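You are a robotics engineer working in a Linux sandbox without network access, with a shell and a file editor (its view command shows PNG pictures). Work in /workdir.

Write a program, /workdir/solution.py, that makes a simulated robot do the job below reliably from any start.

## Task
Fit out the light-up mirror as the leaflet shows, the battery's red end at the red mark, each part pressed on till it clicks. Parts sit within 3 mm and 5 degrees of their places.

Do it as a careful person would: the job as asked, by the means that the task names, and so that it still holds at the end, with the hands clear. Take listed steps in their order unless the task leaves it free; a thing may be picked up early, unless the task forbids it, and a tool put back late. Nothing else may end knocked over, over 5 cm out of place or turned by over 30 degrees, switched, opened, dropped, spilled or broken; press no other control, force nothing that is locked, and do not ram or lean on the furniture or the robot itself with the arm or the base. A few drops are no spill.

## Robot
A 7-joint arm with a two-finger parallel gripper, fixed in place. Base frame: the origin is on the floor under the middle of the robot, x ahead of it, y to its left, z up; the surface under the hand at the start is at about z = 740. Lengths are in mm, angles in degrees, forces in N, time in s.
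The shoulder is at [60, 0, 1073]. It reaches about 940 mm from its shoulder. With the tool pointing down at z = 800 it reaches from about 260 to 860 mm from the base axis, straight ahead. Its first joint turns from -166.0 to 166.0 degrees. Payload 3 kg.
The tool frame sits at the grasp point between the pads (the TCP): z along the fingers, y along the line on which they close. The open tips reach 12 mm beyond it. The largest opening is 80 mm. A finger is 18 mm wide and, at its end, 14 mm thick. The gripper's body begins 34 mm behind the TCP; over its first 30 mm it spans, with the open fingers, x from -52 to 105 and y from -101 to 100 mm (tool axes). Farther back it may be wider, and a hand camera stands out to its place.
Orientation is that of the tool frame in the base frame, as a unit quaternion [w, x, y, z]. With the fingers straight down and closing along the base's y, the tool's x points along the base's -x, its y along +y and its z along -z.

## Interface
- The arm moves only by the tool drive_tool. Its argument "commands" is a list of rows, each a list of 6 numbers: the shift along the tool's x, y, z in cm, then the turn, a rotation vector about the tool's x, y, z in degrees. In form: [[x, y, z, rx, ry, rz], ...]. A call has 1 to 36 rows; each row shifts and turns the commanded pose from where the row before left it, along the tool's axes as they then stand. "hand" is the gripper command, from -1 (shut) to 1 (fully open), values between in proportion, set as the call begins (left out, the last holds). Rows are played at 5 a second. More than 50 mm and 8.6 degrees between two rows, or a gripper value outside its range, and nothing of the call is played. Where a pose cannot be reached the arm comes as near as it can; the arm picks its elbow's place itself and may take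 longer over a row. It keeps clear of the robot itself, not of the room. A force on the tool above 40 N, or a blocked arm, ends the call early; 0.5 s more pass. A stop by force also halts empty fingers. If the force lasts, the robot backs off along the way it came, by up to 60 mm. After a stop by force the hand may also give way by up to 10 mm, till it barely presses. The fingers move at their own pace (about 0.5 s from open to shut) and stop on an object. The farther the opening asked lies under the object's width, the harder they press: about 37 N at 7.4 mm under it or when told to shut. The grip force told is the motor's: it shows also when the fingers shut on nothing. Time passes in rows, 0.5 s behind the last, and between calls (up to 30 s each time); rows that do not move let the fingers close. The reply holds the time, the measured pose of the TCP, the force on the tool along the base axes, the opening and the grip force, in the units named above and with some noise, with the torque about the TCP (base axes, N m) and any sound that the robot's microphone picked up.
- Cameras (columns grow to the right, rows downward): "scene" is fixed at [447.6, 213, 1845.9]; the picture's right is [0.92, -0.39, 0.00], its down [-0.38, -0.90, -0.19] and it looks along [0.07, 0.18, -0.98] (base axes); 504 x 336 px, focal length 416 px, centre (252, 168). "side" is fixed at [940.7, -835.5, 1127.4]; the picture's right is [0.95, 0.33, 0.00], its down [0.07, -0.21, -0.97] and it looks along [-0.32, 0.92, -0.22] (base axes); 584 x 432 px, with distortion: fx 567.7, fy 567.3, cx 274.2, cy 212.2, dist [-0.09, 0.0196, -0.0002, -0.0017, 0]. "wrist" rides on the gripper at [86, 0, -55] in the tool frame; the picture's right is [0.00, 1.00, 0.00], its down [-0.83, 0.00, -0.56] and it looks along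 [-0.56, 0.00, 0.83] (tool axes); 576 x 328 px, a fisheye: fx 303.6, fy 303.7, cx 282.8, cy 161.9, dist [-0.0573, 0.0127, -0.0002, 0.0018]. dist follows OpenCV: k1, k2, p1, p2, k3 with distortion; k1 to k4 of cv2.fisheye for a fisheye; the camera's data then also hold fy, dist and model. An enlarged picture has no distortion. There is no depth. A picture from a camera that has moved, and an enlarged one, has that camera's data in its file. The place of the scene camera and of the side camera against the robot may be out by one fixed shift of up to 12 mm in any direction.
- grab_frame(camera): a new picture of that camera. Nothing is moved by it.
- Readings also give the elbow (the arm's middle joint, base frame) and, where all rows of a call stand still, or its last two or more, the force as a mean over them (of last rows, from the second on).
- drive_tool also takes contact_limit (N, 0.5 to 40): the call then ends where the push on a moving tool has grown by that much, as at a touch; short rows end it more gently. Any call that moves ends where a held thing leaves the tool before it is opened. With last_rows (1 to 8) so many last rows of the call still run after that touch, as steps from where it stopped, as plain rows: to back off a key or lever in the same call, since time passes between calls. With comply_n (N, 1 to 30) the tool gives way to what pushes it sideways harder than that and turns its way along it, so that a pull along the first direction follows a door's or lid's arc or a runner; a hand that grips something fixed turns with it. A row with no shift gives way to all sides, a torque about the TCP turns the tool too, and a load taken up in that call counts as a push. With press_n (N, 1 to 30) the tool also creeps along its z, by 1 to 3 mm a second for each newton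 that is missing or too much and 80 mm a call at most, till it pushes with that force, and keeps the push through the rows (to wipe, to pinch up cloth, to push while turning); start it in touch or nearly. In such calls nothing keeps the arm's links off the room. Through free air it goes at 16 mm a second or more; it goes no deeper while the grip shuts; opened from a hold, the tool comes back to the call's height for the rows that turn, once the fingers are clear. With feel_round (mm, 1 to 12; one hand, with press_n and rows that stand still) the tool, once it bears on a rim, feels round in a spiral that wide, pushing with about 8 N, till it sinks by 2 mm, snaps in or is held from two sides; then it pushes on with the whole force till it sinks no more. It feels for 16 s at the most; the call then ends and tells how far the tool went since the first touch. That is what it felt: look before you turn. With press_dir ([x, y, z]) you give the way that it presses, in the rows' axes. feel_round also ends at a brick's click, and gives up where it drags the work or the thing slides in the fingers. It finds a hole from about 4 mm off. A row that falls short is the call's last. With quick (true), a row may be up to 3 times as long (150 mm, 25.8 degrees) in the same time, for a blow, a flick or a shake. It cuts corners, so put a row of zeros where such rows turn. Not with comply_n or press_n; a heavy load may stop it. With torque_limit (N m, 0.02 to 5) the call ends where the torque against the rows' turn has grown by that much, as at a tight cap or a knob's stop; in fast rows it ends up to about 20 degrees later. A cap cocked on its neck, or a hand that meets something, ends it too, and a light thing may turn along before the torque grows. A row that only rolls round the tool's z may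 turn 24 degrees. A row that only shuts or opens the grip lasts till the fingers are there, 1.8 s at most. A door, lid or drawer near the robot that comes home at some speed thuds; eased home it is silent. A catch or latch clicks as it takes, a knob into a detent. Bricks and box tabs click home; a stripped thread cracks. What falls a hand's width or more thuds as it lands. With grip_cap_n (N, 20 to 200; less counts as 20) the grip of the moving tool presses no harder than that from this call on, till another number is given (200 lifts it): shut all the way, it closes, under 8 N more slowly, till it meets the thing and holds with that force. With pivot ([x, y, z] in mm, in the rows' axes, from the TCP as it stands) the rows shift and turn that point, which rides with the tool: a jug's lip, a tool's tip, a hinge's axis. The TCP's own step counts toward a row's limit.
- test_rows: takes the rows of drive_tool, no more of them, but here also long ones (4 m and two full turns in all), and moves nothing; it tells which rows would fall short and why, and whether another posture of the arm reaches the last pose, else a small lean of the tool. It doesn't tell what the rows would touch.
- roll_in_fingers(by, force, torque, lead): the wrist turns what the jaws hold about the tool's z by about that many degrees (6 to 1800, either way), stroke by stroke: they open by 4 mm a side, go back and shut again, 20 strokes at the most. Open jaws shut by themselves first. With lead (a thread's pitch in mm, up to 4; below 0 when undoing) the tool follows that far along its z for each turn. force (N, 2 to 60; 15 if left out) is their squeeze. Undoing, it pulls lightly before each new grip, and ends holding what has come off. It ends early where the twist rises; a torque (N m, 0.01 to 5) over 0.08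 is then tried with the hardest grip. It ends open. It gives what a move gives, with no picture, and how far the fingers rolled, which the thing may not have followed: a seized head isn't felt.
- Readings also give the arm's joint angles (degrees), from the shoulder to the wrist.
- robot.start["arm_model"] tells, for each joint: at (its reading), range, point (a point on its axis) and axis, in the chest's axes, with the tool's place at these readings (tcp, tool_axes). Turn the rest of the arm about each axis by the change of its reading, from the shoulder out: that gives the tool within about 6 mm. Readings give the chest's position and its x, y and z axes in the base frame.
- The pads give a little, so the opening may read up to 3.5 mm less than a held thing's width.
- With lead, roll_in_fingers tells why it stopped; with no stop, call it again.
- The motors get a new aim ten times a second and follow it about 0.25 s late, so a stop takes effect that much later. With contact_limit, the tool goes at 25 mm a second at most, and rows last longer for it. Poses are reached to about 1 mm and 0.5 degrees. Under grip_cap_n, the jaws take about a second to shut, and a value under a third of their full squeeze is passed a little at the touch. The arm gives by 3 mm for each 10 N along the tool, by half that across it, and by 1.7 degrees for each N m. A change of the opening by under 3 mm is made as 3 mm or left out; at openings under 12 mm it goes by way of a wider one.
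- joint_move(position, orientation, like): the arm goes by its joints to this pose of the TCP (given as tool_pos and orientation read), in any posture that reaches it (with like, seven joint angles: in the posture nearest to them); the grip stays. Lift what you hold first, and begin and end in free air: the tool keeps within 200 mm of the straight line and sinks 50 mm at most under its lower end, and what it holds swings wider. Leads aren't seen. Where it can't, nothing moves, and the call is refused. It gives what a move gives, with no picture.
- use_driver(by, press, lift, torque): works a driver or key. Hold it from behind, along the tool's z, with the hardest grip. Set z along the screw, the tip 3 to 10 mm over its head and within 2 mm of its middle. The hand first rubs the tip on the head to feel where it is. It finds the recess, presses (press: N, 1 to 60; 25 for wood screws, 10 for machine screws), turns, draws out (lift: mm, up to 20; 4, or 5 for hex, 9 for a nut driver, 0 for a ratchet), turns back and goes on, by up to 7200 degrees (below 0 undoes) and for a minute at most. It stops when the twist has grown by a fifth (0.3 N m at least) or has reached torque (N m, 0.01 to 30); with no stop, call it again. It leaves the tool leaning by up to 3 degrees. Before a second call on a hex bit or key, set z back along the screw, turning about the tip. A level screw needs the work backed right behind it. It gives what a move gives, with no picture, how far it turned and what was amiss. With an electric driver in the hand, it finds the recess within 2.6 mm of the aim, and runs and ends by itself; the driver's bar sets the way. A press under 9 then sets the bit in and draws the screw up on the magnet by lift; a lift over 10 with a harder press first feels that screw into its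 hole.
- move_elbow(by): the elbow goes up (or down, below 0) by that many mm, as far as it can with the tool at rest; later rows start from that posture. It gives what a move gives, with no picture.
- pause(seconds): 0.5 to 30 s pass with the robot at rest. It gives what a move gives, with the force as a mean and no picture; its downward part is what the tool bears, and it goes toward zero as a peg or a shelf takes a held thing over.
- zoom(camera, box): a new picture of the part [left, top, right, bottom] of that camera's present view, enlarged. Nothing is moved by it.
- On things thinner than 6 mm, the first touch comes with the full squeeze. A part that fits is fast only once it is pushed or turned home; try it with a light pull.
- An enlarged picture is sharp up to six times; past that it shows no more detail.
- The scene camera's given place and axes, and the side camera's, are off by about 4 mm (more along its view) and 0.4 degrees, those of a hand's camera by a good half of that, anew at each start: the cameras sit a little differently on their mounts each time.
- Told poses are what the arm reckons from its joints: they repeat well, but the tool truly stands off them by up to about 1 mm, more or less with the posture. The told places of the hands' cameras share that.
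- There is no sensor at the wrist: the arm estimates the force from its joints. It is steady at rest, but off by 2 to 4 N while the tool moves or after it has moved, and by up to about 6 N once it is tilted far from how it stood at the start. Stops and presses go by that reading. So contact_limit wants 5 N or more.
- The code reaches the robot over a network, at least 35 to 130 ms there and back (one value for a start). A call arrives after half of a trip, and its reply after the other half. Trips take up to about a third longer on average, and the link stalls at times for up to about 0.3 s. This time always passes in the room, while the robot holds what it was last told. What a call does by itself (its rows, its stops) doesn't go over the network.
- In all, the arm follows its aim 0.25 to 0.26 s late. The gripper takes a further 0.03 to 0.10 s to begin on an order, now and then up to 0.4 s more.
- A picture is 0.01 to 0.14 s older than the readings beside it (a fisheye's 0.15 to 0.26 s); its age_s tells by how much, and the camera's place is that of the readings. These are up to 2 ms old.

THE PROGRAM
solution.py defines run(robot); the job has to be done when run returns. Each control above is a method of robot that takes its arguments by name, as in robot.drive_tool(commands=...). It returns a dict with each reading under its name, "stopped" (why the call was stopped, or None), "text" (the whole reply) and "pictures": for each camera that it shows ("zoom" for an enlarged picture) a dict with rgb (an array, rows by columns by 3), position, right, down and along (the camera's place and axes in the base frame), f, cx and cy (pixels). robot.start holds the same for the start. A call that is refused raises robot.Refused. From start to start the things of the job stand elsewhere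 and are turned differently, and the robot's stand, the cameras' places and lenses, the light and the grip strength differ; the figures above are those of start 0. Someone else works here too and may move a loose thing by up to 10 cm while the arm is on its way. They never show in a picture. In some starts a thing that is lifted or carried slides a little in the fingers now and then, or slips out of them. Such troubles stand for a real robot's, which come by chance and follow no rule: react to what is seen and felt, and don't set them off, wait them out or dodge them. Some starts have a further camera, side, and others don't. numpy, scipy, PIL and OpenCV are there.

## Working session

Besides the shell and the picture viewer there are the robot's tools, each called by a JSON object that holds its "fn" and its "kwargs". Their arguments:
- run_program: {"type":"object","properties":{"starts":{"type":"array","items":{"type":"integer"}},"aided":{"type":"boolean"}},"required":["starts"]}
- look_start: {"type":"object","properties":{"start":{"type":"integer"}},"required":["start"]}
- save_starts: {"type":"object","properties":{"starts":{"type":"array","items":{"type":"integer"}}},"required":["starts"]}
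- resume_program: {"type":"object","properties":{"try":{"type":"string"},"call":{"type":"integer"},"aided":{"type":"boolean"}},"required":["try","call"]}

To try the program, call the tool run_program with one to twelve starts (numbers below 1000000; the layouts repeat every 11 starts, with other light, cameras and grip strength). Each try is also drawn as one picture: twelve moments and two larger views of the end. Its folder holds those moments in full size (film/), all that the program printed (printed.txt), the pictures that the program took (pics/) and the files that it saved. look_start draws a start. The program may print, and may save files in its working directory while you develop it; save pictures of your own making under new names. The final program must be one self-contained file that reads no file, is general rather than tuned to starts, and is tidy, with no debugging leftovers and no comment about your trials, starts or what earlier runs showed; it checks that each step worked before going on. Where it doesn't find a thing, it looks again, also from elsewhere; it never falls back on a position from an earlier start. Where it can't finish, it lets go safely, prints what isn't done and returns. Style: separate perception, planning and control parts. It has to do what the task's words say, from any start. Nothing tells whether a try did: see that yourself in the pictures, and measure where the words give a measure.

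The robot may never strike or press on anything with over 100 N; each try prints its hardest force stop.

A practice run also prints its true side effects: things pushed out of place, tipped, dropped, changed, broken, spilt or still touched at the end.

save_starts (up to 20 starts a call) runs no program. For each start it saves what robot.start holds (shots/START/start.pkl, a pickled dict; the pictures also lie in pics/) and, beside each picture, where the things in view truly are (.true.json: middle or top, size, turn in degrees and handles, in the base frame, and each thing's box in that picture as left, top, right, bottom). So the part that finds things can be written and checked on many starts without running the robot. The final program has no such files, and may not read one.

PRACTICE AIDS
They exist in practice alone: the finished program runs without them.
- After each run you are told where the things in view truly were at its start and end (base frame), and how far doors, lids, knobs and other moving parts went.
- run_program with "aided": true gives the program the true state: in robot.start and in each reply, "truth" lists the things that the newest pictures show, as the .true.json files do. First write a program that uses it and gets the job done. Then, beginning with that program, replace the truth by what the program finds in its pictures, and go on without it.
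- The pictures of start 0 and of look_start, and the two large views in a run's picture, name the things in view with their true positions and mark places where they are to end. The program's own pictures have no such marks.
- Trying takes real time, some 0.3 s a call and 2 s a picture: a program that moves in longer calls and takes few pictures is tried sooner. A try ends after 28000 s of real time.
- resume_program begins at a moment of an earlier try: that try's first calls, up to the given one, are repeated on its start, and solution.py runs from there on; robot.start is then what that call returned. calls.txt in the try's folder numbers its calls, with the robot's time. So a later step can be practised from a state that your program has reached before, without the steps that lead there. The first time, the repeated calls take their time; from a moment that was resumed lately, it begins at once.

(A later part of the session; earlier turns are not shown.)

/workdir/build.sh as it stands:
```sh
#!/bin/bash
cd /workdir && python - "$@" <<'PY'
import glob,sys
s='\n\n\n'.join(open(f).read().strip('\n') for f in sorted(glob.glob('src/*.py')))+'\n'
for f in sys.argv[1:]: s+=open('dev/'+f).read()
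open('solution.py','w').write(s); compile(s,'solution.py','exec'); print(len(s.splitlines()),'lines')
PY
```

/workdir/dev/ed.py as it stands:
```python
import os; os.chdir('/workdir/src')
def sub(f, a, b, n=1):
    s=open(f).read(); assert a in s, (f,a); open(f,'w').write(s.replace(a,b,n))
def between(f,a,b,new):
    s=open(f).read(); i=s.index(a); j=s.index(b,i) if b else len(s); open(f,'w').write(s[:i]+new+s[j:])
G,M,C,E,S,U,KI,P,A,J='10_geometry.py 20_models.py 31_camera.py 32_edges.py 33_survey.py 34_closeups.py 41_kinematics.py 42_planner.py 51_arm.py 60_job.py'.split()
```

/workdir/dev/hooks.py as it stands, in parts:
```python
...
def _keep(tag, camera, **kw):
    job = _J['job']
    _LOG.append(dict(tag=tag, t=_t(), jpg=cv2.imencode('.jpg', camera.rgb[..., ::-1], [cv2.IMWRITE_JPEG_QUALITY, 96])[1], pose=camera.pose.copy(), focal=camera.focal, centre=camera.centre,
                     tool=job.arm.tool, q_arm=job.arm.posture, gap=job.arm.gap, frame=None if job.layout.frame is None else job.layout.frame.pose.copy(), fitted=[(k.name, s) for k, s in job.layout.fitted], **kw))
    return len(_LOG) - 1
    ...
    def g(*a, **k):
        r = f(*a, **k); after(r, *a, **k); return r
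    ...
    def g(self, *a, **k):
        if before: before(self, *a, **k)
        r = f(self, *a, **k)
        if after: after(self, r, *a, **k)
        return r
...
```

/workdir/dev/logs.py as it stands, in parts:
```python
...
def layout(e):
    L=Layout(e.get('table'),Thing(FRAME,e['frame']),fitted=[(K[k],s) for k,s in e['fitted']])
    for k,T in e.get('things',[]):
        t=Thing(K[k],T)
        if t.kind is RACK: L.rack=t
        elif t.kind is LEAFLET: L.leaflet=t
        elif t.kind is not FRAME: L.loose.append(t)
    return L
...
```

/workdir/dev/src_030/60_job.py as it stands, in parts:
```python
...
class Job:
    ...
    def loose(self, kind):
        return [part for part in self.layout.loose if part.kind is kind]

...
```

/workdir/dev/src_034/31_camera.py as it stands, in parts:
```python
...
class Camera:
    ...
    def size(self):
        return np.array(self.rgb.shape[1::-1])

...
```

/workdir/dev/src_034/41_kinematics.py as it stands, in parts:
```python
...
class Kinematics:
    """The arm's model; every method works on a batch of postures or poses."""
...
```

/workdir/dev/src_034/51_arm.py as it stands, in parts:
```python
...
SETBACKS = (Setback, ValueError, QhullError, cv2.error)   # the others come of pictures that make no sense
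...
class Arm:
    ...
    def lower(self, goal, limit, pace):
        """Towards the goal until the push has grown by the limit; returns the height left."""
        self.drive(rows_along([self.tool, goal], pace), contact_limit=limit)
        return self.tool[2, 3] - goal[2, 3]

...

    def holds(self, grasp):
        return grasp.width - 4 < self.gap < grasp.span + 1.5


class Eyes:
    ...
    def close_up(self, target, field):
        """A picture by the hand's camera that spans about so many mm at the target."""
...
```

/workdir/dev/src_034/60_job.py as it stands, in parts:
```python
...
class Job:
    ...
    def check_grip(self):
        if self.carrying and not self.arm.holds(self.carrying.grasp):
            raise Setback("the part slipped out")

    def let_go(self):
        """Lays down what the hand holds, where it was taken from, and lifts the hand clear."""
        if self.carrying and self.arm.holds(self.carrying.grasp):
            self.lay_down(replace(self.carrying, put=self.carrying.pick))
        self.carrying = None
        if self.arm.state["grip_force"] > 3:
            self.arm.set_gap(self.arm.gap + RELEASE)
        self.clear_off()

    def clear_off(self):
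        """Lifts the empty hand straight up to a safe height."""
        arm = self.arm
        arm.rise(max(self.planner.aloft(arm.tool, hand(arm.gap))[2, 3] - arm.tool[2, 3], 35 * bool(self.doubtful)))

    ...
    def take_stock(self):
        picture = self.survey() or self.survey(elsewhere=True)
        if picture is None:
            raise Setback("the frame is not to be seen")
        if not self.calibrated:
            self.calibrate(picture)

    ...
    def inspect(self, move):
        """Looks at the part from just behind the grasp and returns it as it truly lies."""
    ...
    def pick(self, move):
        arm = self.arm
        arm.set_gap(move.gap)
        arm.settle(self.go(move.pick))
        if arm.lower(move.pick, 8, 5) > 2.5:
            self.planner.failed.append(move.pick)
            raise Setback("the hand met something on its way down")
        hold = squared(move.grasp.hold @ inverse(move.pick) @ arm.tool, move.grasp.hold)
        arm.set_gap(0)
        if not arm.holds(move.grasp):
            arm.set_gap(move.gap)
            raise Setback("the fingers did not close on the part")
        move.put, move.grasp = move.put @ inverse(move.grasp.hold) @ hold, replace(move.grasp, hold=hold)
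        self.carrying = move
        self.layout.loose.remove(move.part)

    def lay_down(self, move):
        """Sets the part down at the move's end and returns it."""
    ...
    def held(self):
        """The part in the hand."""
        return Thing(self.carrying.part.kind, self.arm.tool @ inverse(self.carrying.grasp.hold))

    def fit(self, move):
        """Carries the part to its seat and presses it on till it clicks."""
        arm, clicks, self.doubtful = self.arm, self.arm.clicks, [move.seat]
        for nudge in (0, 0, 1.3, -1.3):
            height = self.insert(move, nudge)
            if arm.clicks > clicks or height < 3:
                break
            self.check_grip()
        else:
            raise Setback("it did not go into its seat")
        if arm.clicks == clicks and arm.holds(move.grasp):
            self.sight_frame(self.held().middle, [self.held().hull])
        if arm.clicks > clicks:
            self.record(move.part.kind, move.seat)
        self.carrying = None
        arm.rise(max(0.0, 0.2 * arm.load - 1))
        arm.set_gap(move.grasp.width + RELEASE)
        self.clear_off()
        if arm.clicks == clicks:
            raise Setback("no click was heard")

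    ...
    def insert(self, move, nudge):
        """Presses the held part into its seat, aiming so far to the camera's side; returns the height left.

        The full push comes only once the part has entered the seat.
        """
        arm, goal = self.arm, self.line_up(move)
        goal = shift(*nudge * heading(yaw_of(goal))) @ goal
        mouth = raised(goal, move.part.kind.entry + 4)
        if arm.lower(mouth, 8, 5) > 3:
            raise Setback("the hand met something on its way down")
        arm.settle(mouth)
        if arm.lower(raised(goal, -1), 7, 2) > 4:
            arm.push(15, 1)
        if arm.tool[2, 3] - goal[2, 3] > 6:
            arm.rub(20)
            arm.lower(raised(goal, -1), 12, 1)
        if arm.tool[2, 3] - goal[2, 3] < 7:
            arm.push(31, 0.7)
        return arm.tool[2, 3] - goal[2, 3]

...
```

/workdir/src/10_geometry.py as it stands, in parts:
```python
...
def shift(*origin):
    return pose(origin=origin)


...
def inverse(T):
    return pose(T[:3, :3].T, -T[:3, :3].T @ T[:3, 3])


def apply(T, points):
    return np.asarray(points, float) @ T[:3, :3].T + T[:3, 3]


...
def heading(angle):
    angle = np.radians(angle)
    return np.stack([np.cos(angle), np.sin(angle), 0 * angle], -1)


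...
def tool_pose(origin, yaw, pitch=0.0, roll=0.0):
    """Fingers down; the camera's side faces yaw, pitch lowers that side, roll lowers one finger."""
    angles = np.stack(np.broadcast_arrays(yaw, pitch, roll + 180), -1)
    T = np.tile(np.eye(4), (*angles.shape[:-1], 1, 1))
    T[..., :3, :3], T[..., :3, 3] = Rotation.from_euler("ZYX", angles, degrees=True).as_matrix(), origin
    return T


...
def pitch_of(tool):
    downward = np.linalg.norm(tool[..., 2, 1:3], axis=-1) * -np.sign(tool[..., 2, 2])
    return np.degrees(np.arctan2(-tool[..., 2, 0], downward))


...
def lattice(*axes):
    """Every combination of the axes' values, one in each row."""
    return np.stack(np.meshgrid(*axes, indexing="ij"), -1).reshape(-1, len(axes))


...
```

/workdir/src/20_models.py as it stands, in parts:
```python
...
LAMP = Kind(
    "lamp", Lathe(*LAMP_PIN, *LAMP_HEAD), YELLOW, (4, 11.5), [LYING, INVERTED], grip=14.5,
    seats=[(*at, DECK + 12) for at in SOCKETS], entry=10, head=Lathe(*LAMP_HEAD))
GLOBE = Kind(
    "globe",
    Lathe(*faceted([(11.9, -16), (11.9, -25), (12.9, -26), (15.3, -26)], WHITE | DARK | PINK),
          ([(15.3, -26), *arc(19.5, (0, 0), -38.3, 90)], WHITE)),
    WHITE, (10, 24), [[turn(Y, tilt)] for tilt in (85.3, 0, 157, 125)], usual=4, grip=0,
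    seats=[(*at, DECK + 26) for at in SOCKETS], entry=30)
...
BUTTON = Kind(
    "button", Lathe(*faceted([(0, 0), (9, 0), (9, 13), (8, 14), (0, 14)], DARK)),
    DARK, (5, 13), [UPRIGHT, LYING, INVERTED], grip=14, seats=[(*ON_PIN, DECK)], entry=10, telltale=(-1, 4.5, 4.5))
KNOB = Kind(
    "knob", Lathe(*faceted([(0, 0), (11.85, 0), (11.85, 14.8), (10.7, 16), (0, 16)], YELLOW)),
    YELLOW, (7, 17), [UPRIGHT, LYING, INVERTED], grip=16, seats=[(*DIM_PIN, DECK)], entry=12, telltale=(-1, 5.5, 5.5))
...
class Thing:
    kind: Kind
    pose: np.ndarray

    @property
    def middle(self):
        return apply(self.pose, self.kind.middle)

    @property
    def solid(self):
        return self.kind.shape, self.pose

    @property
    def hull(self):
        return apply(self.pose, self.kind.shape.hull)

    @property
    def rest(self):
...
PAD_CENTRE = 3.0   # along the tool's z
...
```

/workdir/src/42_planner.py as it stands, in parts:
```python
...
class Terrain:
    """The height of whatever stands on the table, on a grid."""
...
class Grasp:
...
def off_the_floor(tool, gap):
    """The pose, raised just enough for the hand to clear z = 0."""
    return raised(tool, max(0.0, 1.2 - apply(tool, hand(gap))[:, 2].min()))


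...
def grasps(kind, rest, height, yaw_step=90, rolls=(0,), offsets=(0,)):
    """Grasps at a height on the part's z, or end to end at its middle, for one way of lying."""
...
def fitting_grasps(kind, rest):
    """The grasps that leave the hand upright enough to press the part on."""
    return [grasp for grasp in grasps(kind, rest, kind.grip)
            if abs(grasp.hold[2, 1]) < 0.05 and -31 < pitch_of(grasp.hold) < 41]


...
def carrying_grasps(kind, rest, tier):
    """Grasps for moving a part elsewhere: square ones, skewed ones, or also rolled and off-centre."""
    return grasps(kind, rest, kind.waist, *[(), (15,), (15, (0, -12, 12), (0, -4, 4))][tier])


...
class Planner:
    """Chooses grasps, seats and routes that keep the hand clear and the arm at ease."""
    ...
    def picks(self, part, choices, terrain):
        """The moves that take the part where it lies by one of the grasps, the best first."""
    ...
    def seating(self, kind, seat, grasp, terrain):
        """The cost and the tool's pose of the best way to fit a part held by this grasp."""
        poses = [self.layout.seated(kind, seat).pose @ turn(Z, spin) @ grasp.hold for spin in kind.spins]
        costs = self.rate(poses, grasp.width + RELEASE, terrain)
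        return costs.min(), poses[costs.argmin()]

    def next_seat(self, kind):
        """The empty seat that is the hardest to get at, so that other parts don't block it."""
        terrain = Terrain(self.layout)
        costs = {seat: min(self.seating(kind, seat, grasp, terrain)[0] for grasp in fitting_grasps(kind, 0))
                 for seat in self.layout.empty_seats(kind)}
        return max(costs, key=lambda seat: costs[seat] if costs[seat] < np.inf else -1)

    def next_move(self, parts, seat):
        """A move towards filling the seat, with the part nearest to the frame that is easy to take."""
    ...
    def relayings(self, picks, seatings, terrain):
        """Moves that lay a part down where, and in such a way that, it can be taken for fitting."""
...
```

```bash
cd /workdir/dev && python - <<'E'
from ed import *
between(P,"def grasps(kind, rest","@cache\ndef fitting_grasps",'''def grasps(kind, rest, height, yaw_step=90, rolls=(0,), offsets=(0,)):
    """Grasps at a height on the part's z, or end to end at its middle, for one way of lying.

    A pad that is centred on a globe's mouth can wedge in it, so that grasp is set lower and left till last.
    """
    lying, found = kind.rests[rest], []
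    yaws = range(0, 360, 180 if Thing(kind, lying).stands_round else yaw_step)
    pitches = 0, -15, 15, -30, 30, -42, -50 if kind is LAMP else -54
    for yaw, pitch, roll, offset in lattice(yaws, pitches, rolls, offsets):
        closing = np.abs(heading(yaw + 90) @ lying[:3, :3])
        endwise = closing[2] > 0.7
        on_mouth = endwise and kind is GLOBE
        tool = tool_pose(apply(lying, kind.middle if endwise else Z * height) - 4.5 * on_mouth * Z, yaw, pitch, roll)
        tool = tool @ shift(offset, 0, -PAD_CENTRE)
        width, points = kind.size[closing > 0.4].min(), apply(inverse(tool) @ lying, kind.shape.points[::3])
        span = max(width, 2 * np.abs(points[np.abs(points[:, 0]) < 11, 1]).max())
        cost = abs(pitch) / (5 if kind in (BUTTON, KNOB) else 40) + abs(roll) / 4 + abs(offset) / 3
        cost += 12 * (1 - closing.max()) + 2 * endwise + 4 * on_mouth + 0.6 * (closing[0] > 0.7)
        if span < 72:
            found.append(Grasp(inverse(lying) @ off_the_floor(tool, span + 7), width, round(span), cost))
    return found


''')
E
cat > endwise.py <<'E'

_rng = np.random.default_rng(1)
def _experiment(self):
    self.take_stock()
    for rnd in range(2):
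        for part in self.layout.lying(GLOBE):
            try:
                if part not in self.layout.loose: continue
                def plan(part, want):
                    T = Terrain(self.layout, part)
                    gs = [g for g in carrying_grasps(GLOBE, part.rest, 1) if abs(g.hold[2, 1]) > 0.7]
                    ms = self.planner.picks(part, gs, T)
                    key = lambda m: m.cost + abs(pitch_of(m.pick) - want[0]) / 5 + 20 * abs(abs(m.grasp.hold[2, 1]) - want[1])
                    ms = sorted(ms, key=key)[:1]
                    seat = self.planner.next_seat(GLOBE)
                    se = [{g: self.planner.seating(GLOBE, seat, g, T) for g in fitting_grasps(GLOBE, r)} for r in range(4)]
                    return min(self.planner.relayings(ms, se, T), key=lambda m: m.cost, default=None)
                want = _rng.choice([0, 0, -15, 15, -30, 30, -42]), _rng.choice([1, 1, 1, .96, .86])
                m = plan(part, want)
                if m is None or m.cost == np.inf: continue
                m = plan(self.inspect(m), want)
                if m is None or m.cost == np.inf: continue
                print('SKEW %.0f' % np.degrees(np.arccos(abs(m.grasp.hold[2, 1]))))
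                self.pick(m)
                self.clear_off()
                _keep('look', self.eyes.close_up(self.held().middle, 110))
                laid = self.lay_down(m)
                self.inspect(replace(m, part=laid, pick=m.put))
            except SETBACKS as e:
                print('globe:', e); self.let_go(); self.take_stock()
Job.run = _experiment
E
cd .. && ./build.sh hooks.py endwise.py
```

```text
2106 lines
```

{"fn": "run_program", "kwargs": {"starts": [110,104,107,108]}}

```text
start 110: the program ran to its end; ended at 422 s after 247 calls; force stops 0; side effects: none; picture: runs/037_start110/film.png
truly, at the start (base frame, mm): mirror frame middle [490.0, 361.0, 759.0], turned -46.0 degrees; plug-in lamp middle [826.0, 284.0, 748.0], turned -123.0 degrees; frosted globe middle [182.0, 628.0, 758.0], turned -36.0 degrees; plug-in lamp middle [799.0, 314.0, 748.0], turned 9.0 degrees; frosted globe middle [448.0, 644.0, 758.0], turned -162.0 degrees; plug-in lamp middle [789.0, 257.0, 748.0], turned 116.0 degrees; frosted globe middle [424.0, 569.0, 758.0], turned -65.0 degrees; plug-in lamp middle [875.0, 145.0, 748.0], turned 33.0 degrees; frosted globe middle [264.0, 482.0, 758.0], turned 39.0 degrees; plug-in lamp middle [628.0, 143.0, 748.0], turned -24.0 degrees; frosted globe middle [118.0, 519.0, 758.0], turned -45.0 degrees; plug-in lamp middle [756.0, 383.0, 748.0], turned -46.0 degrees; frosted globe middle [525.0, 593.0, 758.0], turned 107.0 degrees; plug-in lamp middle [800.0, 0.0, 748.0], turned -99.0 degrees; frosted globe middle [347.0, 595.0, 758.0], turned -106.0 degrees; plug-in lamp middle [886.0, 214.0, 748.0], turned 39.0 degrees
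truly, at the end (base frame, mm): mirror frame middle [490.0, 361.0, 759.0], turned -46.0 degrees; plug-in lamp middle [826.0, 284.0, 748.0], turned -123.0 degrees; frosted globe middle [201.0, 649.0, 758.0], turned 59.0 degrees; plug-in lamp middle [799.0, 314.0, 748.0], turned 9.0 degrees; frosted globe middle [448.0, 644.0, 758.0], turned -162.0 degrees; plug-in lamp middle [789.0, 257.0, 748.0], turned 116.0 degrees; frosted globe middle [651.0, 51.0, 758.0], turned 0.0 degrees; plug-in lamp middle [875.0, 145.0, 748.0], turned 33.0 degrees; frosted globe middle [301.0, 500.0, 758.0], turned -89.0 degrees; plug-in lamp middle [628.0, 143.0, 748.0], turned -24.0 degrees; frosted globe middle [55.0, 651.0, 758.0], turned -122.0 degrees; plug-in lamp middle [756.0, 383.0, 748.0], turned -46.0 degrees; frosted globe middle [200.0, 500.0, 758.0], turned -90.0 degrees; plug-in lamp middle [800.0, 0.0, 748.0], turned -99.0 degrees; frosted globe middle [350.0, 654.0, 758.0], turned -121.0 degrees; plug-in lamp middle [886.0, 214.0, 748.0], turned 39.0 degrees
                                                                                                                                                                                                                                                                                                                                                                                                                                                                                                                                                                                                                                                                                                                                                                                                                                                                                                                                                                                                                                                                                                                                                                                                                                                                                                                                                                             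                                                                                                                                                                                                                                                                                                                                                                                                                                                                                                                                                                                                                                                                                                                                                                                                                                                                                                                                                                                                                                                                                                                                                                                 
END fitted 0 sim 422 real 351 cpu 57

start 104: the program ran to its end; ended at 576 s after 303 calls; force stops 0; side effects: none; picture: runs/037_start104/film.png
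truly, at the start (base frame, mm): mirror frame middle [461.0, 399.0, 759.0], turned -142.0 degrees; plug-in lamp middle [814.0, 137.0, 748.0], turned 6.0 degrees; frosted globe middle [74.0, 689.0, 758.0], turned 166.0 degrees; plug-in lamp middle [479.0, 18.0, 748.0], turned 13.0 degrees; frosted globe middle [264.0, 571.0, 758.0], turned -159.0 degrees; plug-in lamp middle [577.0, 159.0, 748.0], turned 31.0 degrees; frosted globe middle [212.0, 479.0, 758.0], turned -167.0 degrees; plug-in lamp middle [398.0, 121.0, 748.0], turned 13.0 degrees; frosted globe middle [156.0, 387.0, 758.0], turned 66.0 degrees; plug-in lamp middle [665.0, 18.0, 748.0], turned -32.0 degrees; frosted globe middle [152.0, 611.0, 758.0], turned -29.0 degrees; plug-in lamp middle [570.0, -7.0, 748.0], turned 92.0 degrees; frosted globe middle [396.0, 754.0, 758.0], turned -114.0 degrees; plug-in lamp middle [530.0, 179.0, 748.0], turned 162.0 degrees; frosted globe middle [351.0, 600.0, 758.0], turned 34.0 degrees; plug-in lamp middle [498.0, 124.0, 748.0], turned 86.0 degrees
truly, at the end (base frame, mm): mirror frame middle [461.0, 399.0, 759.0], turned -142.0 degrees; plug-in lamp middle [814.0, 137.0, 748.0], turned 6.0 degrees; frosted globe middle [651.0, -51.0, 758.0], turned 1.0 degrees; plug-in lamp middle [479.0, 18.0, 748.0], turned 13.0 degrees; frosted globe middle [149.0, 551.0, 758.0], turned 90.0 degrees; plug-in lamp middle [577.0, 159.0, 748.0], turned 31.0 degrees; frosted globe middle [750.0, -99.0, 758.0], turned 0.0 degrees; plug-in lamp middle [398.0, 121.0, 748.0], turned 13.0 degrees; frosted globe middle [-52.0, 700.0, 758.0], turned -90.0 degrees; plug-in lamp middle [665.0, 18.0, 748.0], turned -32.0 degrees; frosted globe middle [0.0, 601.0, 758.0], turned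 -60.0 degrees; plug-in lamp middle [570.0, -7.0, 748.0], turned 92.0 degrees; frosted globe middle [299.0, 650.0, 758.0], turned 90.0 degrees; plug-in lamp middle [530.0, 179.0, 748.0], turned 162.0 degrees; frosted globe middle [200.0, 698.0, 758.0], turned 60.0 degrees; plug-in lamp middle [498.0, 124.0, 748.0], turned 86.0 degrees
                                                                                                                                                                                                                                                                                                                                                                                                                                                                                                                                                                                                                                                                                                                                                                                                                                                                                                                                                                                                                                                                                                                                                                                                                                                                                                                                                                                                                                                                                                                                                                                                                                                                                                                                                                                                                                                                                                                                                                                                                                                                                                                                               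                                                                                                                                                                                                                                                                                                                                                                                                               
END fitted 0 sim 576 real 467 cpu 70

start 107: the program ran to its end; ended at 325 s after 176 calls; force stops 0; side effects: mirror globe6 is still touched; picture: runs/037_start107/film.png
truly, at the start (base frame, mm): mirror frame middle [396.0, 467.0, 759.0], turned -45.0 degrees; plug-in lamp middle [774.0, 203.0, 748.0], turned -79.0 degrees; frosted globe middle [277.0, 725.0, 758.0], turned 113.0 degrees; plug-in lamp middle [518.0, 80.0, 748.0], turned -103.0 degrees; frosted globe middle [246.0, 592.0, 758.0], turned -116.0 degrees; plug-in lamp middle [721.0, 120.0, 748.0], turned 5.0 degrees; frosted globe middle [253.0, 840.0, 758.0], turned 126.0 degrees; plug-in lamp middle [489.0, 120.0, 748.0], turned -26.0 degrees; frosted globe middle [212.0, 393.0, 758.0], turned 77.0 degrees; plug-in lamp middle [531.0, 237.0, 748.0], turned -142.0 degrees; frosted globe middle [174.0, 637.0, 758.0], turned -67.0 degrees; plug-in lamp middle [554.0, 202.0, 748.0], turned -104.0 degrees; frosted globe middle [142.0, 712.0, 758.0], turned 35.0 degrees; plug-in lamp middle [449.0, 222.0, 748.0], turned -101.0 degrees; frosted globe middle [81.0, 566.0, 758.0], turned 25.0 degrees; plug-in lamp middle [611.0, 435.0, 748.0], turned 49.0 degrees
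truly, at the end (base frame, mm): mirror frame middle [396.0, 467.0, 759.0], turned -45.0 degrees; plug-in lamp middle [774.0, 203.0, 748.0], turned -79.0 degrees; frosted globe middle [277.0, 725.0, 758.0], turned 113.0 degrees; plug-in lamp middle [518.0, 80.0, 748.0], turned -103.0 degrees; frosted globe middle [751.0, 49.0, 758.0], turned 0.0 degrees; plug-in lamp middle [721.0, 120.0, 748.0], turned 5.0 degrees; frosted globe middle [253.0, 840.0, 758.0], turned 126.0 degrees; plug-in lamp middle [489.0, 120.0, 748.0], turned -26.0 degrees; frosted globe middle [651.0, 51.0, 758.0], turned -30.0 degrees; plug-in lamp middle [531.0, 237.0, 748.0], turned -142.0 degrees; frosted globe middle [-3.0, 702.0, 758.0], turned -91.0 degrees; plug-in lamp middle [554.0, 202.0, 748.0], turned -104.0 degrees; frosted globe middle [195.0, 703.0, 758.0], turned 67.0 degrees; plug-in lamp middle [449.0, 222.0, 748.0], turned -101.0 degrees; frosted globe middle [441.0, -134.0, 1020.0], turned -65.0 degrees; plug-in lamp middle [611.0, 435.0, 748.0], turned 49.0 degrees
                                                                                                                                                                                                                                                                                                                                                                                                                                                                                                                                                                                                                                                                                                                                                                                                                                                                                                                                                                                                                                                                                                                                                                                                                                                                                                                                                                          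                                                                                                                                                                                                                                                                                                                                                                                                                                                                                                                                                                                                                                                                                                                                                                                                                                                                                                                                                                                                                                                                                                                                                                                    
END fitted 0 sim 325 real 291 cpu 56

start 108: the program ran to its end; ended at 524 s after 296 calls; force stops 0; side effects: none; picture: runs/037_start108/film.png
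truly, at the start (base frame, mm): mirror frame middle [590.0, -108.0, 759.0], turned -91.0 degrees; plug-in lamp middle [714.0, -380.0, 748.0], turned 100.0 degrees; frosted globe middle [696.0, 111.0, 758.0], turned 145.0 degrees; plug-in lamp middle [450.0, -419.0, 748.0], turned -169.0 degrees; frosted globe middle [713.0, 182.0, 758.0], turned -107.0 degrees; plug-in lamp middle [363.0, -393.0, 748.0], turned 156.0 degrees; frosted globe middle [423.0, 131.0, 758.0], turned 158.0 degrees; plug-in lamp middle [354.0, -313.0, 748.0], turned 130.0 degrees; frosted globe middle [451.0, 215.0, 758.0], turned -72.0 degrees; plug-in lamp middle [484.0, -298.0, 748.0], turned -117.0 degrees; frosted globe middle [389.0, 32.0, 758.0], turned -101.0 degrees; plug-in lamp middle [701.0, -292.0, 748.0], turned 22.0 degrees; frosted globe middle [594.0, 367.0, 758.0], turned 139.0 degrees; plug-in lamp middle [527.0, -479.0, 748.0], turned -28.0 degrees; frosted globe middle [530.0, 112.0, 758.0], turned 63.0 degrees; plug-in lamp middle [411.0, -159.0, 748.0], turned -143.0 degrees
truly, at the end (base frame, mm): mirror frame middle [590.0, -108.0, 759.0], turned -91.0 degrees; plug-in lamp middle [714.0, -380.0, 748.0], turned 100.0 degrees; frosted globe middle [550.0, 200.0, 758.0], turned 150.0 degrees; plug-in lamp middle [450.0, -419.0, 748.0], turned -169.0 degrees; frosted globe middle [700.0, 200.0, 758.0], turned 31.0 degrees; plug-in lamp middle [363.0, -393.0, 748.0], turned 156.0 degrees; frosted globe middle [450.0, 150.0, 758.0], turned 150.0 degrees; plug-in lamp middle [354.0, -313.0, 748.0], turned 130.0 degrees; frosted globe middle [452.0, 249.0, 758.0], turned -180.0 degrees; plug-in lamp middle [484.0, -298.0, 748.0], turned -117.0 degrees; frosted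 globe middle [449.0, -501.0, 758.0], turned -55.0 degrees; plug-in lamp middle [701.0, -292.0, 748.0], turned 22.0 degrees; frosted globe middle [652.0, 399.0, 758.0], turned 46.0 degrees; plug-in lamp middle [527.0, -479.0, 748.0], turned -28.0 degrees; frosted globe middle [551.0, 399.0, 758.0], turned -180.0 degrees; plug-in lamp middle [411.0, -159.0, 748.0], turned -143.0 degrees
                                                                                                                                                                                                                                                                                                                                                                                                                                                                                                                                                                                                                                                                                                                                                                                                                                                                                                                                                                                                                                                                                                                                                                                                                                                                                                                                                                                                                                                                                                                                                                                                                                                                                                                                                                                                                                                                                                                                                                                                                                                                                           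                                                                                                                                                                                                                                                                                                                                                                                                                                                                   
END fitted 0 sim 524 real 433 cpu 66
```

```bash
cd /workdir/dev && python - <<'E'
import re,glob
for f in sorted(glob.glob('../runs/037_*/printed.txt')):
    t=open(f).read(); print(f)
    for blk in t.split('SKEW ')[1:]:
        sk=blk.split()[0]; p=re.search(r'pitch (-?\d+) gap (\d+)',blk); g=re.search(r'^   gap ([\d.]+)',blk,re.M); ex=re.search(r'examine globe (\d) .* moved (\[.*\]) (\d+) (q[\d.]+)',blk); er=re.findall(r'^globe: .*',blk,re.M)
        print('  ',sk,p and p.groups(),g and g[1],ex and ex.groups(),er[:2])
E
```

```text
../runs/037_start104/printed.txt
   16 ('15', '65') 47.4 ('0', '[-1.3, 0.2, 0.0]', '1', 'q0.98') []
   30 ('30', '68') 47.7 ('3', '[2.6, -0.9, 1.3]', '30', 'q0.81') []
   5 ('0', '61') 43.5 ('0', '[1.3, -0.1, 0.0]', '0', 'q1.00') []
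   30 ('30', '68') 47.7 ('0', '[-2.9, -0.4, 0.0]', '0', 'q0.89') []
   5 ('15', '61') 43.8 ('0', '[-0.8, 0.1, 0.0]', '0', 'q0.83') []
   5 ('-42', '61') 43.8 ('0', '[-0.6, -0.9, 0.0]', '0', 'q1.00') []
   30 ('0', '68') 48.0 ('0', '[-2.1, 0.7, 0.0]', '0', 'q0.94') []
   30 ('0', '68') 48.0 ('0', '[-3.5, 6.6, 0.0]', '0', 'q0.99') []
   5 ('-30', '61') 43.8 ('0', '[1.0, 0.6, 0.0]', '0', 'q1.00') []
   16 ('-15', '65') 47.0 ('0', '[-1.3, 0.4, 0.0]', '0', 'q1.00') []
   5 ('15', '61') 43.2 ('0', '[2.3, -0.8, 0.0]', '1', 'q0.95') []
   5 ('15', '61') 43.8 ('0', '[-0.6, -0.3, 0.0]', '0', 'q0.93') []
   16 ('15', '65') 47.4 ('0', '[-0.2, -1.4, 0.0]', '1', 'q0.91') []
   5 ('-0', '61') 43.5 ('0', '[0.1, 0.1, 0.0]', '0', 'q1.00') []
   5 ('-0', '61') 43.5 ('0', '[-0.2, 0.2, 0.0]', '0', 'q1.00') []
../runs/037_start107/printed.txt
   5 ('15', '61') 42.9 ('0', '[1.8, 2.5, 0.0]', '2', 'q1.00') []
   30 ('30', '68') 47.7 ('0', '[1.9, -2.0, 0.0]', '1', 'q0.96') []
   30 ('0', '61') 48.1 ('0', '[0.7, -2.0, 0.0]', '0', 'q0.89') []
   30 ('30', '68') 47.7 ('0', '[0.6, 2.4, 0.0]', '0', 'q0.91') ['globe: the part is not where it was seen']
   30 ('-0', '68') 47.7 ('0', '[-2.5, 1.6, 0.0]', '0', 'q0.96') []
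   5 ('-0', '61') 43.7 ('0', '[0.1, 0.1, 0.0]', '0', 'q1.00') []
   5 ('-0', '61') 43.7 None ['globe: the part slipped out']
../runs/037_start108/printed.txt
   16 ('15', '65') 45.2 ('0', '[-0.6, 0.9, 0.0]', '5', 'q1.00') []
   30 ('30', '68') 48.0 ('0', '[1.4, 2.1, 0.0]', '0', 'q0.95') []
   16 ('0', '65') 47.2 ('0', '[1.5, -1.3, 0.0]', '1', 'q1.00') []
   30 ('30', '68') 47.6 ('0', '[-1.0, -2.3, 0.0]', '0', 'q0.95') []
   5 ('0', '61') 43.3 ('0', '[-0.4, -0.9, 0.0]', '0', 'q1.00') []
   5 ('-42', '61') 44.1 ('0', '[-0.4, -0.5, 0.0]', '0', 'q1.00') ['globe: the part is not where it was seen']
   5 ('0', '61') 43.3 ('0', '[-0.3, -0.2, 0.0]', '0', 'q0.98') []
   5 ('-30', '61') 44.1 ('0', '[0.0, -0.5, 0.0]', '0', 'q1.00') []
   5 ('-0', '61') 43.7 ('0', '[0.4, -0.6, 0.0]', '0', 'q0.97') []
   5 ('-42', '61') 43.7 ('0', '[-0.3, -0.3, 0.0]', '0', 'q1.00') []
   5 ('30', '61') 43.7 ('0', '[0.2, -0.7, 0.0]', '0', 'q0.94') []
   5 ('30', '61') 44.1 ('0', '[0.6, -0.8, 0.0]', '0', 'q0.95') []
   16 ('15', '65') 45.2 ('0', '[-1.0, -0.2, 0.0]', '5', 'q1.00') []
   5 ('0', '61') 44.1 ('0', '[-0.8, 0.3, 0.0]', '0', 'q1.00') []
../runs/037_start110/printed.txt
   5 ('15', '61') 43.9 ('0', '[-0.5, 0.8, 0.0]', '0', 'q0.90') []
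   30 ('30', '68') 47.9 ('0', '[-1.7, 2.5, 0.0]', '0', 'q0.95') []
   5 ('0', '61') 44.2 ('0', '[0.4, -1.3, 0.0]', '0', 'q1.00') []
   30 ('15', '68') 47.9 ('0', '[-3.0, -0.2, 0.0]', '0', 'q0.95') []
   5 ('0', '61') 43.5 ('0', '[-0.2, 0.3, 0.0]', '0', 'q1.00') []
   5 ('-15', '61') 43.9 ('0', '[0.5, 0.0, 0.0]', '0', 'q1.00') []
   16 ('-30', '65') 47.9 ('0', '[0.7, -1.2, 0.0]', '1', 'q1.00') []
   5 ('30', '61') 43.5 ('0', '[5.5, 0.8, 0.0]', '3', 'q0.97') []
   5 ('30', '61') 43.5 ('0', '[0.7, -0.4, 0.0]', '1', 'q0.90') []
   16 ('15', '65') 47.9 ('0', '[-1.3, 1.7, 0.0]', '1', 'q0.99') []
   5 ('-0', '61') 43.9 ('0', '[-0.2, 0.6, 0.0]', '0', 'q1.00') []
   5 ('0', '61') 43.9 ('0', '[0.1, 0.1, 0.0]', '0', 'q1.00') []
```

```bash
cd /workdir/dev && python - <<'E'
from ed import *
sub(P,"""        cost += 12 * (1 - closing.max()) + 2 * endwise + 4 * on_mouth + 0.6 * (closing[0] > 0.7)
""","""        cost += 12 * (1 - closing.max()) + 2 * endwise + 0.6 * (closing[0] > 0.7) + 30 * on_mouth * (closing[2] - 0.65)
""")
sub(P,"A pad that is centred on a globe's mouth can wedge in it, so that grasp is set lower and left till last.","A pad that faces a globe's mouth can wedge in it, so such grasps are set lower and left till last.")
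sub(A,"""    def holds(self, grasp):
        return grasp.width - 4 < self.gap < grasp.span + 1.5
""","""    def closed_on(self, grasp):
        return grasp.width - 4 < self.gap < grasp.span + 1.5
""")
sub(A,"""    @property
    def load(self):""","""    @property
    def holding(self):
        return self.state["grip_force"] > 3 and self.gap > 3

    @property
    def load(self):""")
sub(J,"if self.carrying and not self.arm.holds(self.carrying.grasp):\n            raise","if self.carrying and not self.arm.holding:\n            raise")
sub(J,"if self.carrying and self.arm.holds(self.carrying.grasp):","if self.carrying and self.arm.holding:")
sub(J,"if not arm.holds(move.grasp):","if not arm.closed_on(move.grasp):")
sub(J,"and arm.holds(move.grasp):","and arm.holding:")
E
grep -n 'holds\b' ../src/*.py hooks.py inject.py; grep -h '^   gap' ../runs/0{28,34,35}*/printed.txt | awk '{print int($3/5)*5}' | sort -n | uniq -c; grep -rh -B1 'slipped out' ../runs/0{21,22,28,34,35,37}*/printed.txt | grep -v INJECT | grep -v '^--' | grep -v slipped | cut -c1-170 | head
```

```text
../src/34_closeups.py:115:    Each sighting holds the tool's pose, the camera, and the frame's marks with their pixels.
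../src/60_job.py:82:        """Lays down what the hand holds, where it was taken from, and lifts the hand clear."""
     53 25
    251 30
    363 35
    467 40
     13 45
  ELBOW 83 rose 78 tool [0.5, 0.9, -0.3] [-11.0, 68.0, 57.0, 92.0, -17.0, 53.0, -95.0] [21.0, 47.0, 16.0, 91.0, 33.0, 57.0, -123.0] 
  ELBOW 43 rose 12 tool [0.1, 0.3, 0.0] [77.0, 31.0, -70.0, 145.0, 54.0, 36.0, 114.0] [74.0, 27.0, -67.0, 146.0, 49.0, 33.0, 117.0] 
   gap 43.7 39.8
```

```bash
cd /workdir/dev && grep -B7 -A14 'met something' ../runs/035_start104/printed.txt | cut -c1-200; grep -h -B1 'met something' ../runs/0{21,22,28,30,34}*/printed.txt | grep -v 'met some' | grep -v '^--' | cut -c1-150
```

```text
   gap 37.1 37.0
  #65 examine globe 0 [199.9, 599.9] moved [0.0, 0.1, 0.0] 0 q1.00
t1169 pick globe [200.0, 600.0] pitch -54 gap 52 cost 1.8 -> (-116, 27, 52.0)
   gap 37.4 37.1
  #66 frame [1.0, -0.2, -0.2] [0.0, 0.0, 0.1] q0.89
  #67 held [-0.6, 0.2, -0.4] [-0.0, -3.0, -0.0] q0.94
     {'contact_limit': 8} [-2.5, 0.4, 38.4] F [-1.4, -0.8, -1.0] gap 37.4  
globe: the hand met something on its way down
  #68 survey True [0, 1, 1, 1, 1, 1] odd [] [461.3, 398.4, 753.0]
  #69 frame [-0.7, -0.5, 0.3] [0.0, 0.0, 0.1] q0.91
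  #70 sits [0.3, -1.6, 7.5] q0.23
  #71 examine globe 0 [196.2, 598.8] moved [-0.0, 0.3, 0.0] 0 q1.00
t1233 pick globe [196.0, 599.0] pitch -54 gap 52 cost 1.8 -> (-116, 27, 52.0)
   gap 37.4 37.1
  #72 frame [0.9, -0.3, -0.3] [0.0, 0.0, 0.1] q0.91
  #73 held [-0.1, -0.1, -0.6] [-0.0, -0.2, -0.0] q0.86
     {'contact_limit': 8} [0.1, -0.3, 34.4] F [0.7, -0.4, -1.2] gap 37.4  
     {'contact_limit': 7} [1.0, 0.1, 1.5] F [-1.1, -1.6, 0.6] gap 37.4  
     {'contact_limit': 31.0} [2.2, 0.2, -2.1] F [-0.5, 1.0, 1.2] gap 37.4 snap stop
  #74 examine battery 0 [725.7, 358.3] moved [-0.1, 0.6, 0.0] 0 q0.90
t1282 pick battery [726.0, 358.0] pitch -15 gap 41 cost 0.7 -> (0, -100, 17.0)
   gap 27.2 37.5
     {'contact_limit': 8} [645.6, 489.2, 785.3] F [-0.9, 1.0, 0.3] gap 28.9  stop
```

```bash
cd /workdir/dev && grep -A22 't1282 pick battery' ../runs/035_start104/printed.txt | cut -c1-200
```

```text
t1282 pick battery [726.0, 358.0] pitch -15 gap 41 cost 0.7 -> (0, -100, 17.0)
   gap 27.2 37.5
  #75 frame [-0.5, 1.6, -0.1] [0.0, 0.0, 0.1] q0.89
  #76 held [-0.1, 0.6, -0.2] [0.0, -1.1, -0.0] q1.00
     {'contact_limit': 8} [-0.7, -0.4, 13.0] F [-0.2, 0.6, 0.2] gap 27.2  
     {'contact_limit': 7} [0.0, 0.1, 8.3] F [0.9, 0.7, -0.9] gap 27.2  stop
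     {'contact_limit': 15.0} [-0.1, 0.3, 3.9] F [0.8, 0.7, 0.0] gap 27.2  stop
     {'contact_limit': 31.0} [-0.4, 0.2, -0.2] F [1.8, 0.3, 0.8] gap 27.2 snap stop
  #77 examine cover 0 [834.5, 235.3] moved [-0.7, 0.6, 0.0] 0 q0.94
t1325 pick cover [835.0, 235.0] pitch 15 gap 48 cost 1.9 -> (0, -100, 26.0)
   gap 34.9 37.1
  #78 frame [0.5, -1.0, 0.3] [0.0, 0.0, -0.0] q0.85
  #79 held [-0.7, 0.2, 0.4] [-0.0, -0.1, -0.0] q0.88
     {'contact_limit': 8} [0.6, -0.1, 17.7] F [-0.3, -0.2, 0.0] gap 34.9  
     {'contact_limit': 7} [-0.3, 0.3, 1.0] F [0.0, 0.5, 0.8] gap 34.9  stop
     {'contact_limit': 31.0} [-0.6, 0.1, 0.0] F [-1.8, -2.7, 4.8] gap 34.9 snap stop
  #80 examine button 0 [781.1, 63.8] moved [-0.8, 1.1, 0.0] 0 q0.86
t1366 pick button [781.0, 64.0] pitch -0 gap 31 cost 1.0 -> (-105, -100, 26.0)
   gap 17.0 37.3
  #81 frame [0.7, 0.8, 0.1] [0.0, 0.0, 0.0] q0.90
  #82 held [-0.2, 0.2, 0.3] [-0.0, -0.1, -0.0] q0.96
     {'contact_limit': 8} [0.5, 0.2, 13.7] F [-0.9, 2.1, 0.1] gap 17.0  
     {'contact_limit': 7} [-0.4, 0.4, 2.0] F [-1.3, 0.3, 0.6] gap 17.0  stop
```

```bash
cd /workdir/dev && python - <<'E'
from ed import *
sub(J,"        if arm.lower(mouth, 8, 5) > 3:\n","        if arm.lower(mouth, 8, 5) > 3 and arm.state[\"stopped\"]:\n")
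E
cat > t57.py <<'E'
from logs import *
# which grasp is chosen for each globe of each layout, taken in the planner's order
for s in range(200,211):
    e=[e for e in load('028_start%d'%s) if e['tag']=='survey'][1]; L=layout(e)
    Pl=Planner(Kinematics(pickle.load(open(f'/workdir/shots/{s%11}/start.pkl','rb'))),L)
    L.fitted=[(LAMP,x) for x in LAMP.seats]; L.loose=[p for p in L.loose if p.kind is not LAMP]; row=[]
    while L.lying(GLOBE):
        seat=Pl.next_seat(GLOBE); m=Pl.next_move(L.lying(GLOBE),seat)
        if m is None: row.append('NONE'); break
        row.append('%d/%d/%.0f'%(np.degrees(np.arcsin(abs(m.grasp.hold[2,1]))).round(),m.gap,m.cost)); L.loose.remove(m.part); L.fitted.append((GLOBE,seat))
    print(s,*row,flush=True)
E
python t57.py; cd .. && ./build.sh hooks.py
```

```text
200 0/52/4 0/52/4 0/52/3 0/52/4 0/52/3 15/56/6 0/52/3 0/52/2
201 0/52/4 0/52/4 15/52/4 0/52/3 0/52/3 0/52/3 0/52/3 0/52/3
202 0/52/4 0/52/4 0/52/3 15/52/4 0/52/3 0/52/3 0/52/3 30/64/6
203 0/52/3 0/52/3 0/52/3 0/52/4 30/64/6 0/52/3 0/52/2 0/52/3
204 15/52/5 0/52/4 0/52/4 0/52/3 0/52/4 0/52/2 0/52/4 0/52/3
205 0/52/4 0/52/4 0/52/4 0/52/4 0/52/3 0/52/4 0/52/4 0/52/3
206 0/52/3 15/52/6 0/52/4 0/52/4 0/52/3 0/52/3 15/52/5 30/49/10
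207 0/52/4 0/52/4 0/52/3 15/52/5 0/52/4 0/52/3 0/52/4 0/52/3
208 0/52/4 0/52/4 0/52/4 0/52/4 0/52/2 0/52/3 0/52/3 0/52/3
209 0/52/4 0/52/4 0/52/3 0/52/5 0/52/3 0/52/3 0/52/3 30/65/7
210 0/52/4 0/52/4 0/52/3 0/52/3 0/52/4 0/52/4 0/52/3 0/52/3
2079 lines
```

{"fn": "run_program", "kwargs": {"starts": [400,401,402,403,404,405,406,407,408,409,410]}}

```text
start 400: the program ran to its end; ended at 1522 s after 711 calls; force stops 0; side effects: none; picture: runs/038_start400/film.png
truly, at the start (base frame, mm): mirror frame middle [396.0, 396.0, 759.0], turned -45.0 degrees; plug-in lamp middle [625.0, 141.0, 748.0], turned -113.0 degrees; frosted globe middle [485.0, 563.0, 758.0], turned -51.0 degrees; plug-in lamp middle [808.0, 314.0, 748.0], turned 49.0 degrees; frosted globe middle [222.0, 604.0, 758.0], turned -108.0 degrees; plug-in lamp middle [556.0, 523.0, 748.0], turned -126.0 degrees; frosted globe middle [111.0, 678.0, 758.0], turned -126.0 degrees; plug-in lamp middle [536.0, 8.0, 748.0], turned 143.0 degrees; frosted globe middle [258.0, 811.0, 758.0], turned -97.0 degrees; plug-in lamp middle [733.0, 299.0, 748.0], turned 86.0 degrees; frosted globe middle [199.0, 515.0, 758.0], turned -177.0 degrees; plug-in lamp middle [474.0, 183.0, 748.0], turned -132.0 degrees; frosted globe middle [318.0, 634.0, 758.0], turned -57.0 degrees; plug-in lamp middle [788.0, 156.0, 748.0], turned -116.0 degrees; frosted globe middle [305.0, 236.0, 758.0], turned -29.0 degrees; plug-in lamp middle [631.0, 72.0, 748.0], turned -151.0 degrees
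truly, at the end (base frame, mm): mirror frame middle [396.0, 397.0, 759.0], turned -45.0 degrees; plug-in lamp middle [334.0, 498.0, 782.0], turned 62.0 degrees; frosted globe middle [445.0, 282.0, 789.0], turned -76.0 degrees; plug-in lamp middle [440.0, 495.0, 782.0], turned 19.0 degrees; frosted globe middle [440.0, 495.0, 789.0], turned -60.0 degrees; plug-in lamp middle [282.0, 447.0, 782.0], turned 92.0 degrees; frosted globe middle [495.0, 439.0, 789.0], turned 69.0 degrees; plug-in lamp middle [495.0, 439.0, 782.0], turned 16.0 degrees; frosted globe middle [549.0, 385.0, 789.0], turned -75.0 degrees; plug-in lamp middle [497.0, 333.0, 782.0], turned 2.0 degrees; frosted globe middle [497.0, 333.0, 789.0], turned -75.0 degrees; plug-in lamp middle [445.0, 282.0, 782.0], turned -2.0 degrees; frosted globe middle [334.0, 498.0, 789.0], turned -60.0 degrees; plug-in lamp middle [549.0, 385.0, 782.0], turned 16.0 degrees; frosted globe middle [282.0, 447.0, 789.0], turned -59.0 degrees; plug-in lamp middle [385.0, 549.0, 782.0], turned 45.0 degrees
                                                                                                                                                                                                                                                                                                                                                                                                                                                                                                                                                                                                                                                                                                                                                                                                                                                                                                                                                                                                                                                                                                                                                                                                                                                                                                                                                                                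                                                                                                                                                                                                                                                                                                                                                                                                                                                                                                                                                                                                                                                                                                                                                                                                                                                                                                                                                                                                                                                                                                                                                                          
END fitted 20 sim 1522 real 1421 cpu 122

start 401: the program ran to its end; ended at 1410 s after 657 calls; force stops 0; side effects: none; picture: runs/038_start401/film.png
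truly, at the start (base frame, mm): mirror frame middle [461.0, 399.0, 759.0], turned -142.0 degrees; plug-in lamp middle [814.0, 137.0, 748.0], turned 6.0 degrees; frosted globe middle [74.0, 689.0, 758.0], turned 166.0 degrees; plug-in lamp middle [479.0, 18.0, 748.0], turned 13.0 degrees; frosted globe middle [264.0, 571.0, 758.0], turned -159.0 degrees; plug-in lamp middle [577.0, 159.0, 748.0], turned 31.0 degrees; frosted globe middle [212.0, 479.0, 758.0], turned -167.0 degrees; plug-in lamp middle [398.0, 121.0, 748.0], turned 13.0 degrees; frosted globe middle [156.0, 387.0, 758.0], turned 66.0 degrees; plug-in lamp middle [665.0, 18.0, 748.0], turned -32.0 degrees; frosted globe middle [152.0, 611.0, 758.0], turned -29.0 degrees; plug-in lamp middle [570.0, -7.0, 748.0], turned 92.0 degrees; frosted globe middle [396.0, 754.0, 758.0], turned -114.0 degrees; plug-in lamp middle [530.0, 179.0, 748.0], turned 162.0 degrees; frosted globe middle [351.0, 600.0, 758.0], turned 34.0 degrees; plug-in lamp middle [498.0, 124.0, 748.0], turned 86.0 degrees
truly, at the end (base frame, mm): mirror frame middle [464.0, 401.0, 759.0], turned -142.0 degrees; plug-in lamp middle [556.0, 345.0, 782.0], turned 18.0 degrees; frosted globe middle [617.0, 392.0, 789.0], turned -82.0 degrees; plug-in lamp middle [433.0, 251.0, 782.0], turned -9.0 degrees; frosted globe middle [433.0, 251.0, 789.0], turned -82.0 degrees; plug-in lamp middle [572.0, 450.0, 782.0], turned 3.0 degrees; frosted globe middle [389.0, 308.0, 789.0], turned -52.0 degrees; plug-in lamp middle [344.0, 366.0, 782.0], turned 7.0 degrees; frosted globe middle [494.0, 298.0, 789.0], turned -82.0 degrees; plug-in lamp middle [494.0, 298.0, 782.0], turned 19.0 degrees; frosted globe middle [556.0, 345.0, 789.0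], turned -82.0 degrees; plug-in lamp middle [389.0, 308.0, 782.0], turned 24.0 degrees; frosted globe middle [528.0, 508.0, 789.0], turned -82.0 degrees; plug-in lamp middle [617.0, 392.0, 782.0], turned -22.0 degrees; frosted globe middle [344.0, 366.0, 789.0], turned -67.0 degrees; plug-in lamp middle [528.0, 508.0, 782.0], turned 9.0 degrees
                                                                                                                                                                                                                                                                                                                                                                                                                                                                                                                                                                                                                                                                                                                                                                                                                                                                                                                                                                                                                                                                                                                                                                                                                                                                                                                                                                                                                                                                                                                                                                                                                                                                                                                                                                                                                                                                                                                                                                                                                                                                                                                                    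                                                                                                                                                                                                                                                                                                                                                                                                                      
END fitted 20 sim 1410 real 1332 cpu 112

start 402: the program ran to its end; ended at 1508 s after 687 calls; force stops 0; side effects: none; picture: runs/038_start402/film.png
truly, at the start (base frame, mm): mirror frame middle [526.0, 304.0, 759.0], turned -55.0 degrees; plug-in lamp middle [856.0, 176.0, 748.0], turned -165.0 degrees; frosted globe middle [247.0, 356.0, 758.0], turned -86.0 degrees; plug-in lamp middle [425.0, 119.0, 748.0], turned -114.0 degrees; frosted globe middle [398.0, 593.0, 758.0], turned 51.0 degrees; plug-in lamp middle [693.0, -55.0, 748.0], turned 102.0 degrees; frosted globe middle [212.0, 624.0, 758.0], turned -169.0 degrees; plug-in lamp middle [797.0, 6.0, 748.0], turned -39.0 degrees; frosted globe middle [311.0, 396.0, 758.0], turned 125.0 degrees; plug-in lamp middle [784.0, 325.0, 748.0], turned -20.0 degrees; frosted globe middle [249.0, 474.0, 758.0], turned 27.0 degrees; plug-in lamp middle [867.0, 13.0, 748.0], turned -100.0 degrees; frosted globe middle [434.0, 705.0, 758.0], turned 74.0 degrees; plug-in lamp middle [710.0, 28.0, 748.0], turned -65.0 degrees; frosted globe middle [160.0, 391.0, 758.0], turned 167.0 degrees; plug-in lamp middle [771.0, -36.0, 748.0], turned -27.0 degrees
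truly, at the end (base frame, mm): mirror frame middle [527.0, 304.0, 759.0], turned -55.0 degrees; plug-in lamp middle [587.0, 393.0, 782.0], turned -27.0 degrees; frosted globe middle [616.0, 224.0, 789.0], turned -100.0 degrees; plug-in lamp middle [423.0, 372.0, 782.0], turned 7.0 degrees; frosted globe middle [483.0, 414.0, 789.0], turned -70.0 degrees; plug-in lamp middle [483.0, 414.0, 782.0], turned -42.0 degrees; frosted globe middle [676.0, 266.0, 789.0], turned -85.0 degrees; plug-in lamp middle [632.0, 329.0, 782.0], turned 8.0 degrees; frosted globe middle [423.0, 372.0, 789.0], turned -70.0 degrees; plug-in lamp middle [676.0, 266.0, 782.0], turned -19.0 degrees; frosted globe middle [587.0, 393.0, 789.0], turned -85.0 degrees; plug-in lamp middle [616.0, 224.0, 782.0], turned 28.0 degrees; frosted globe middle [632.0, 329.0, 789.0], turned -84.0 degrees; plug-in lamp middle [543.0, 456.0, 782.0], turned 8.0 degrees; frosted globe middle [543.0, 456.0, 789.0], turned -55.0 degrees; plug-in lamp middle [556.0, 182.0, 782.0], turned 4.0 degrees
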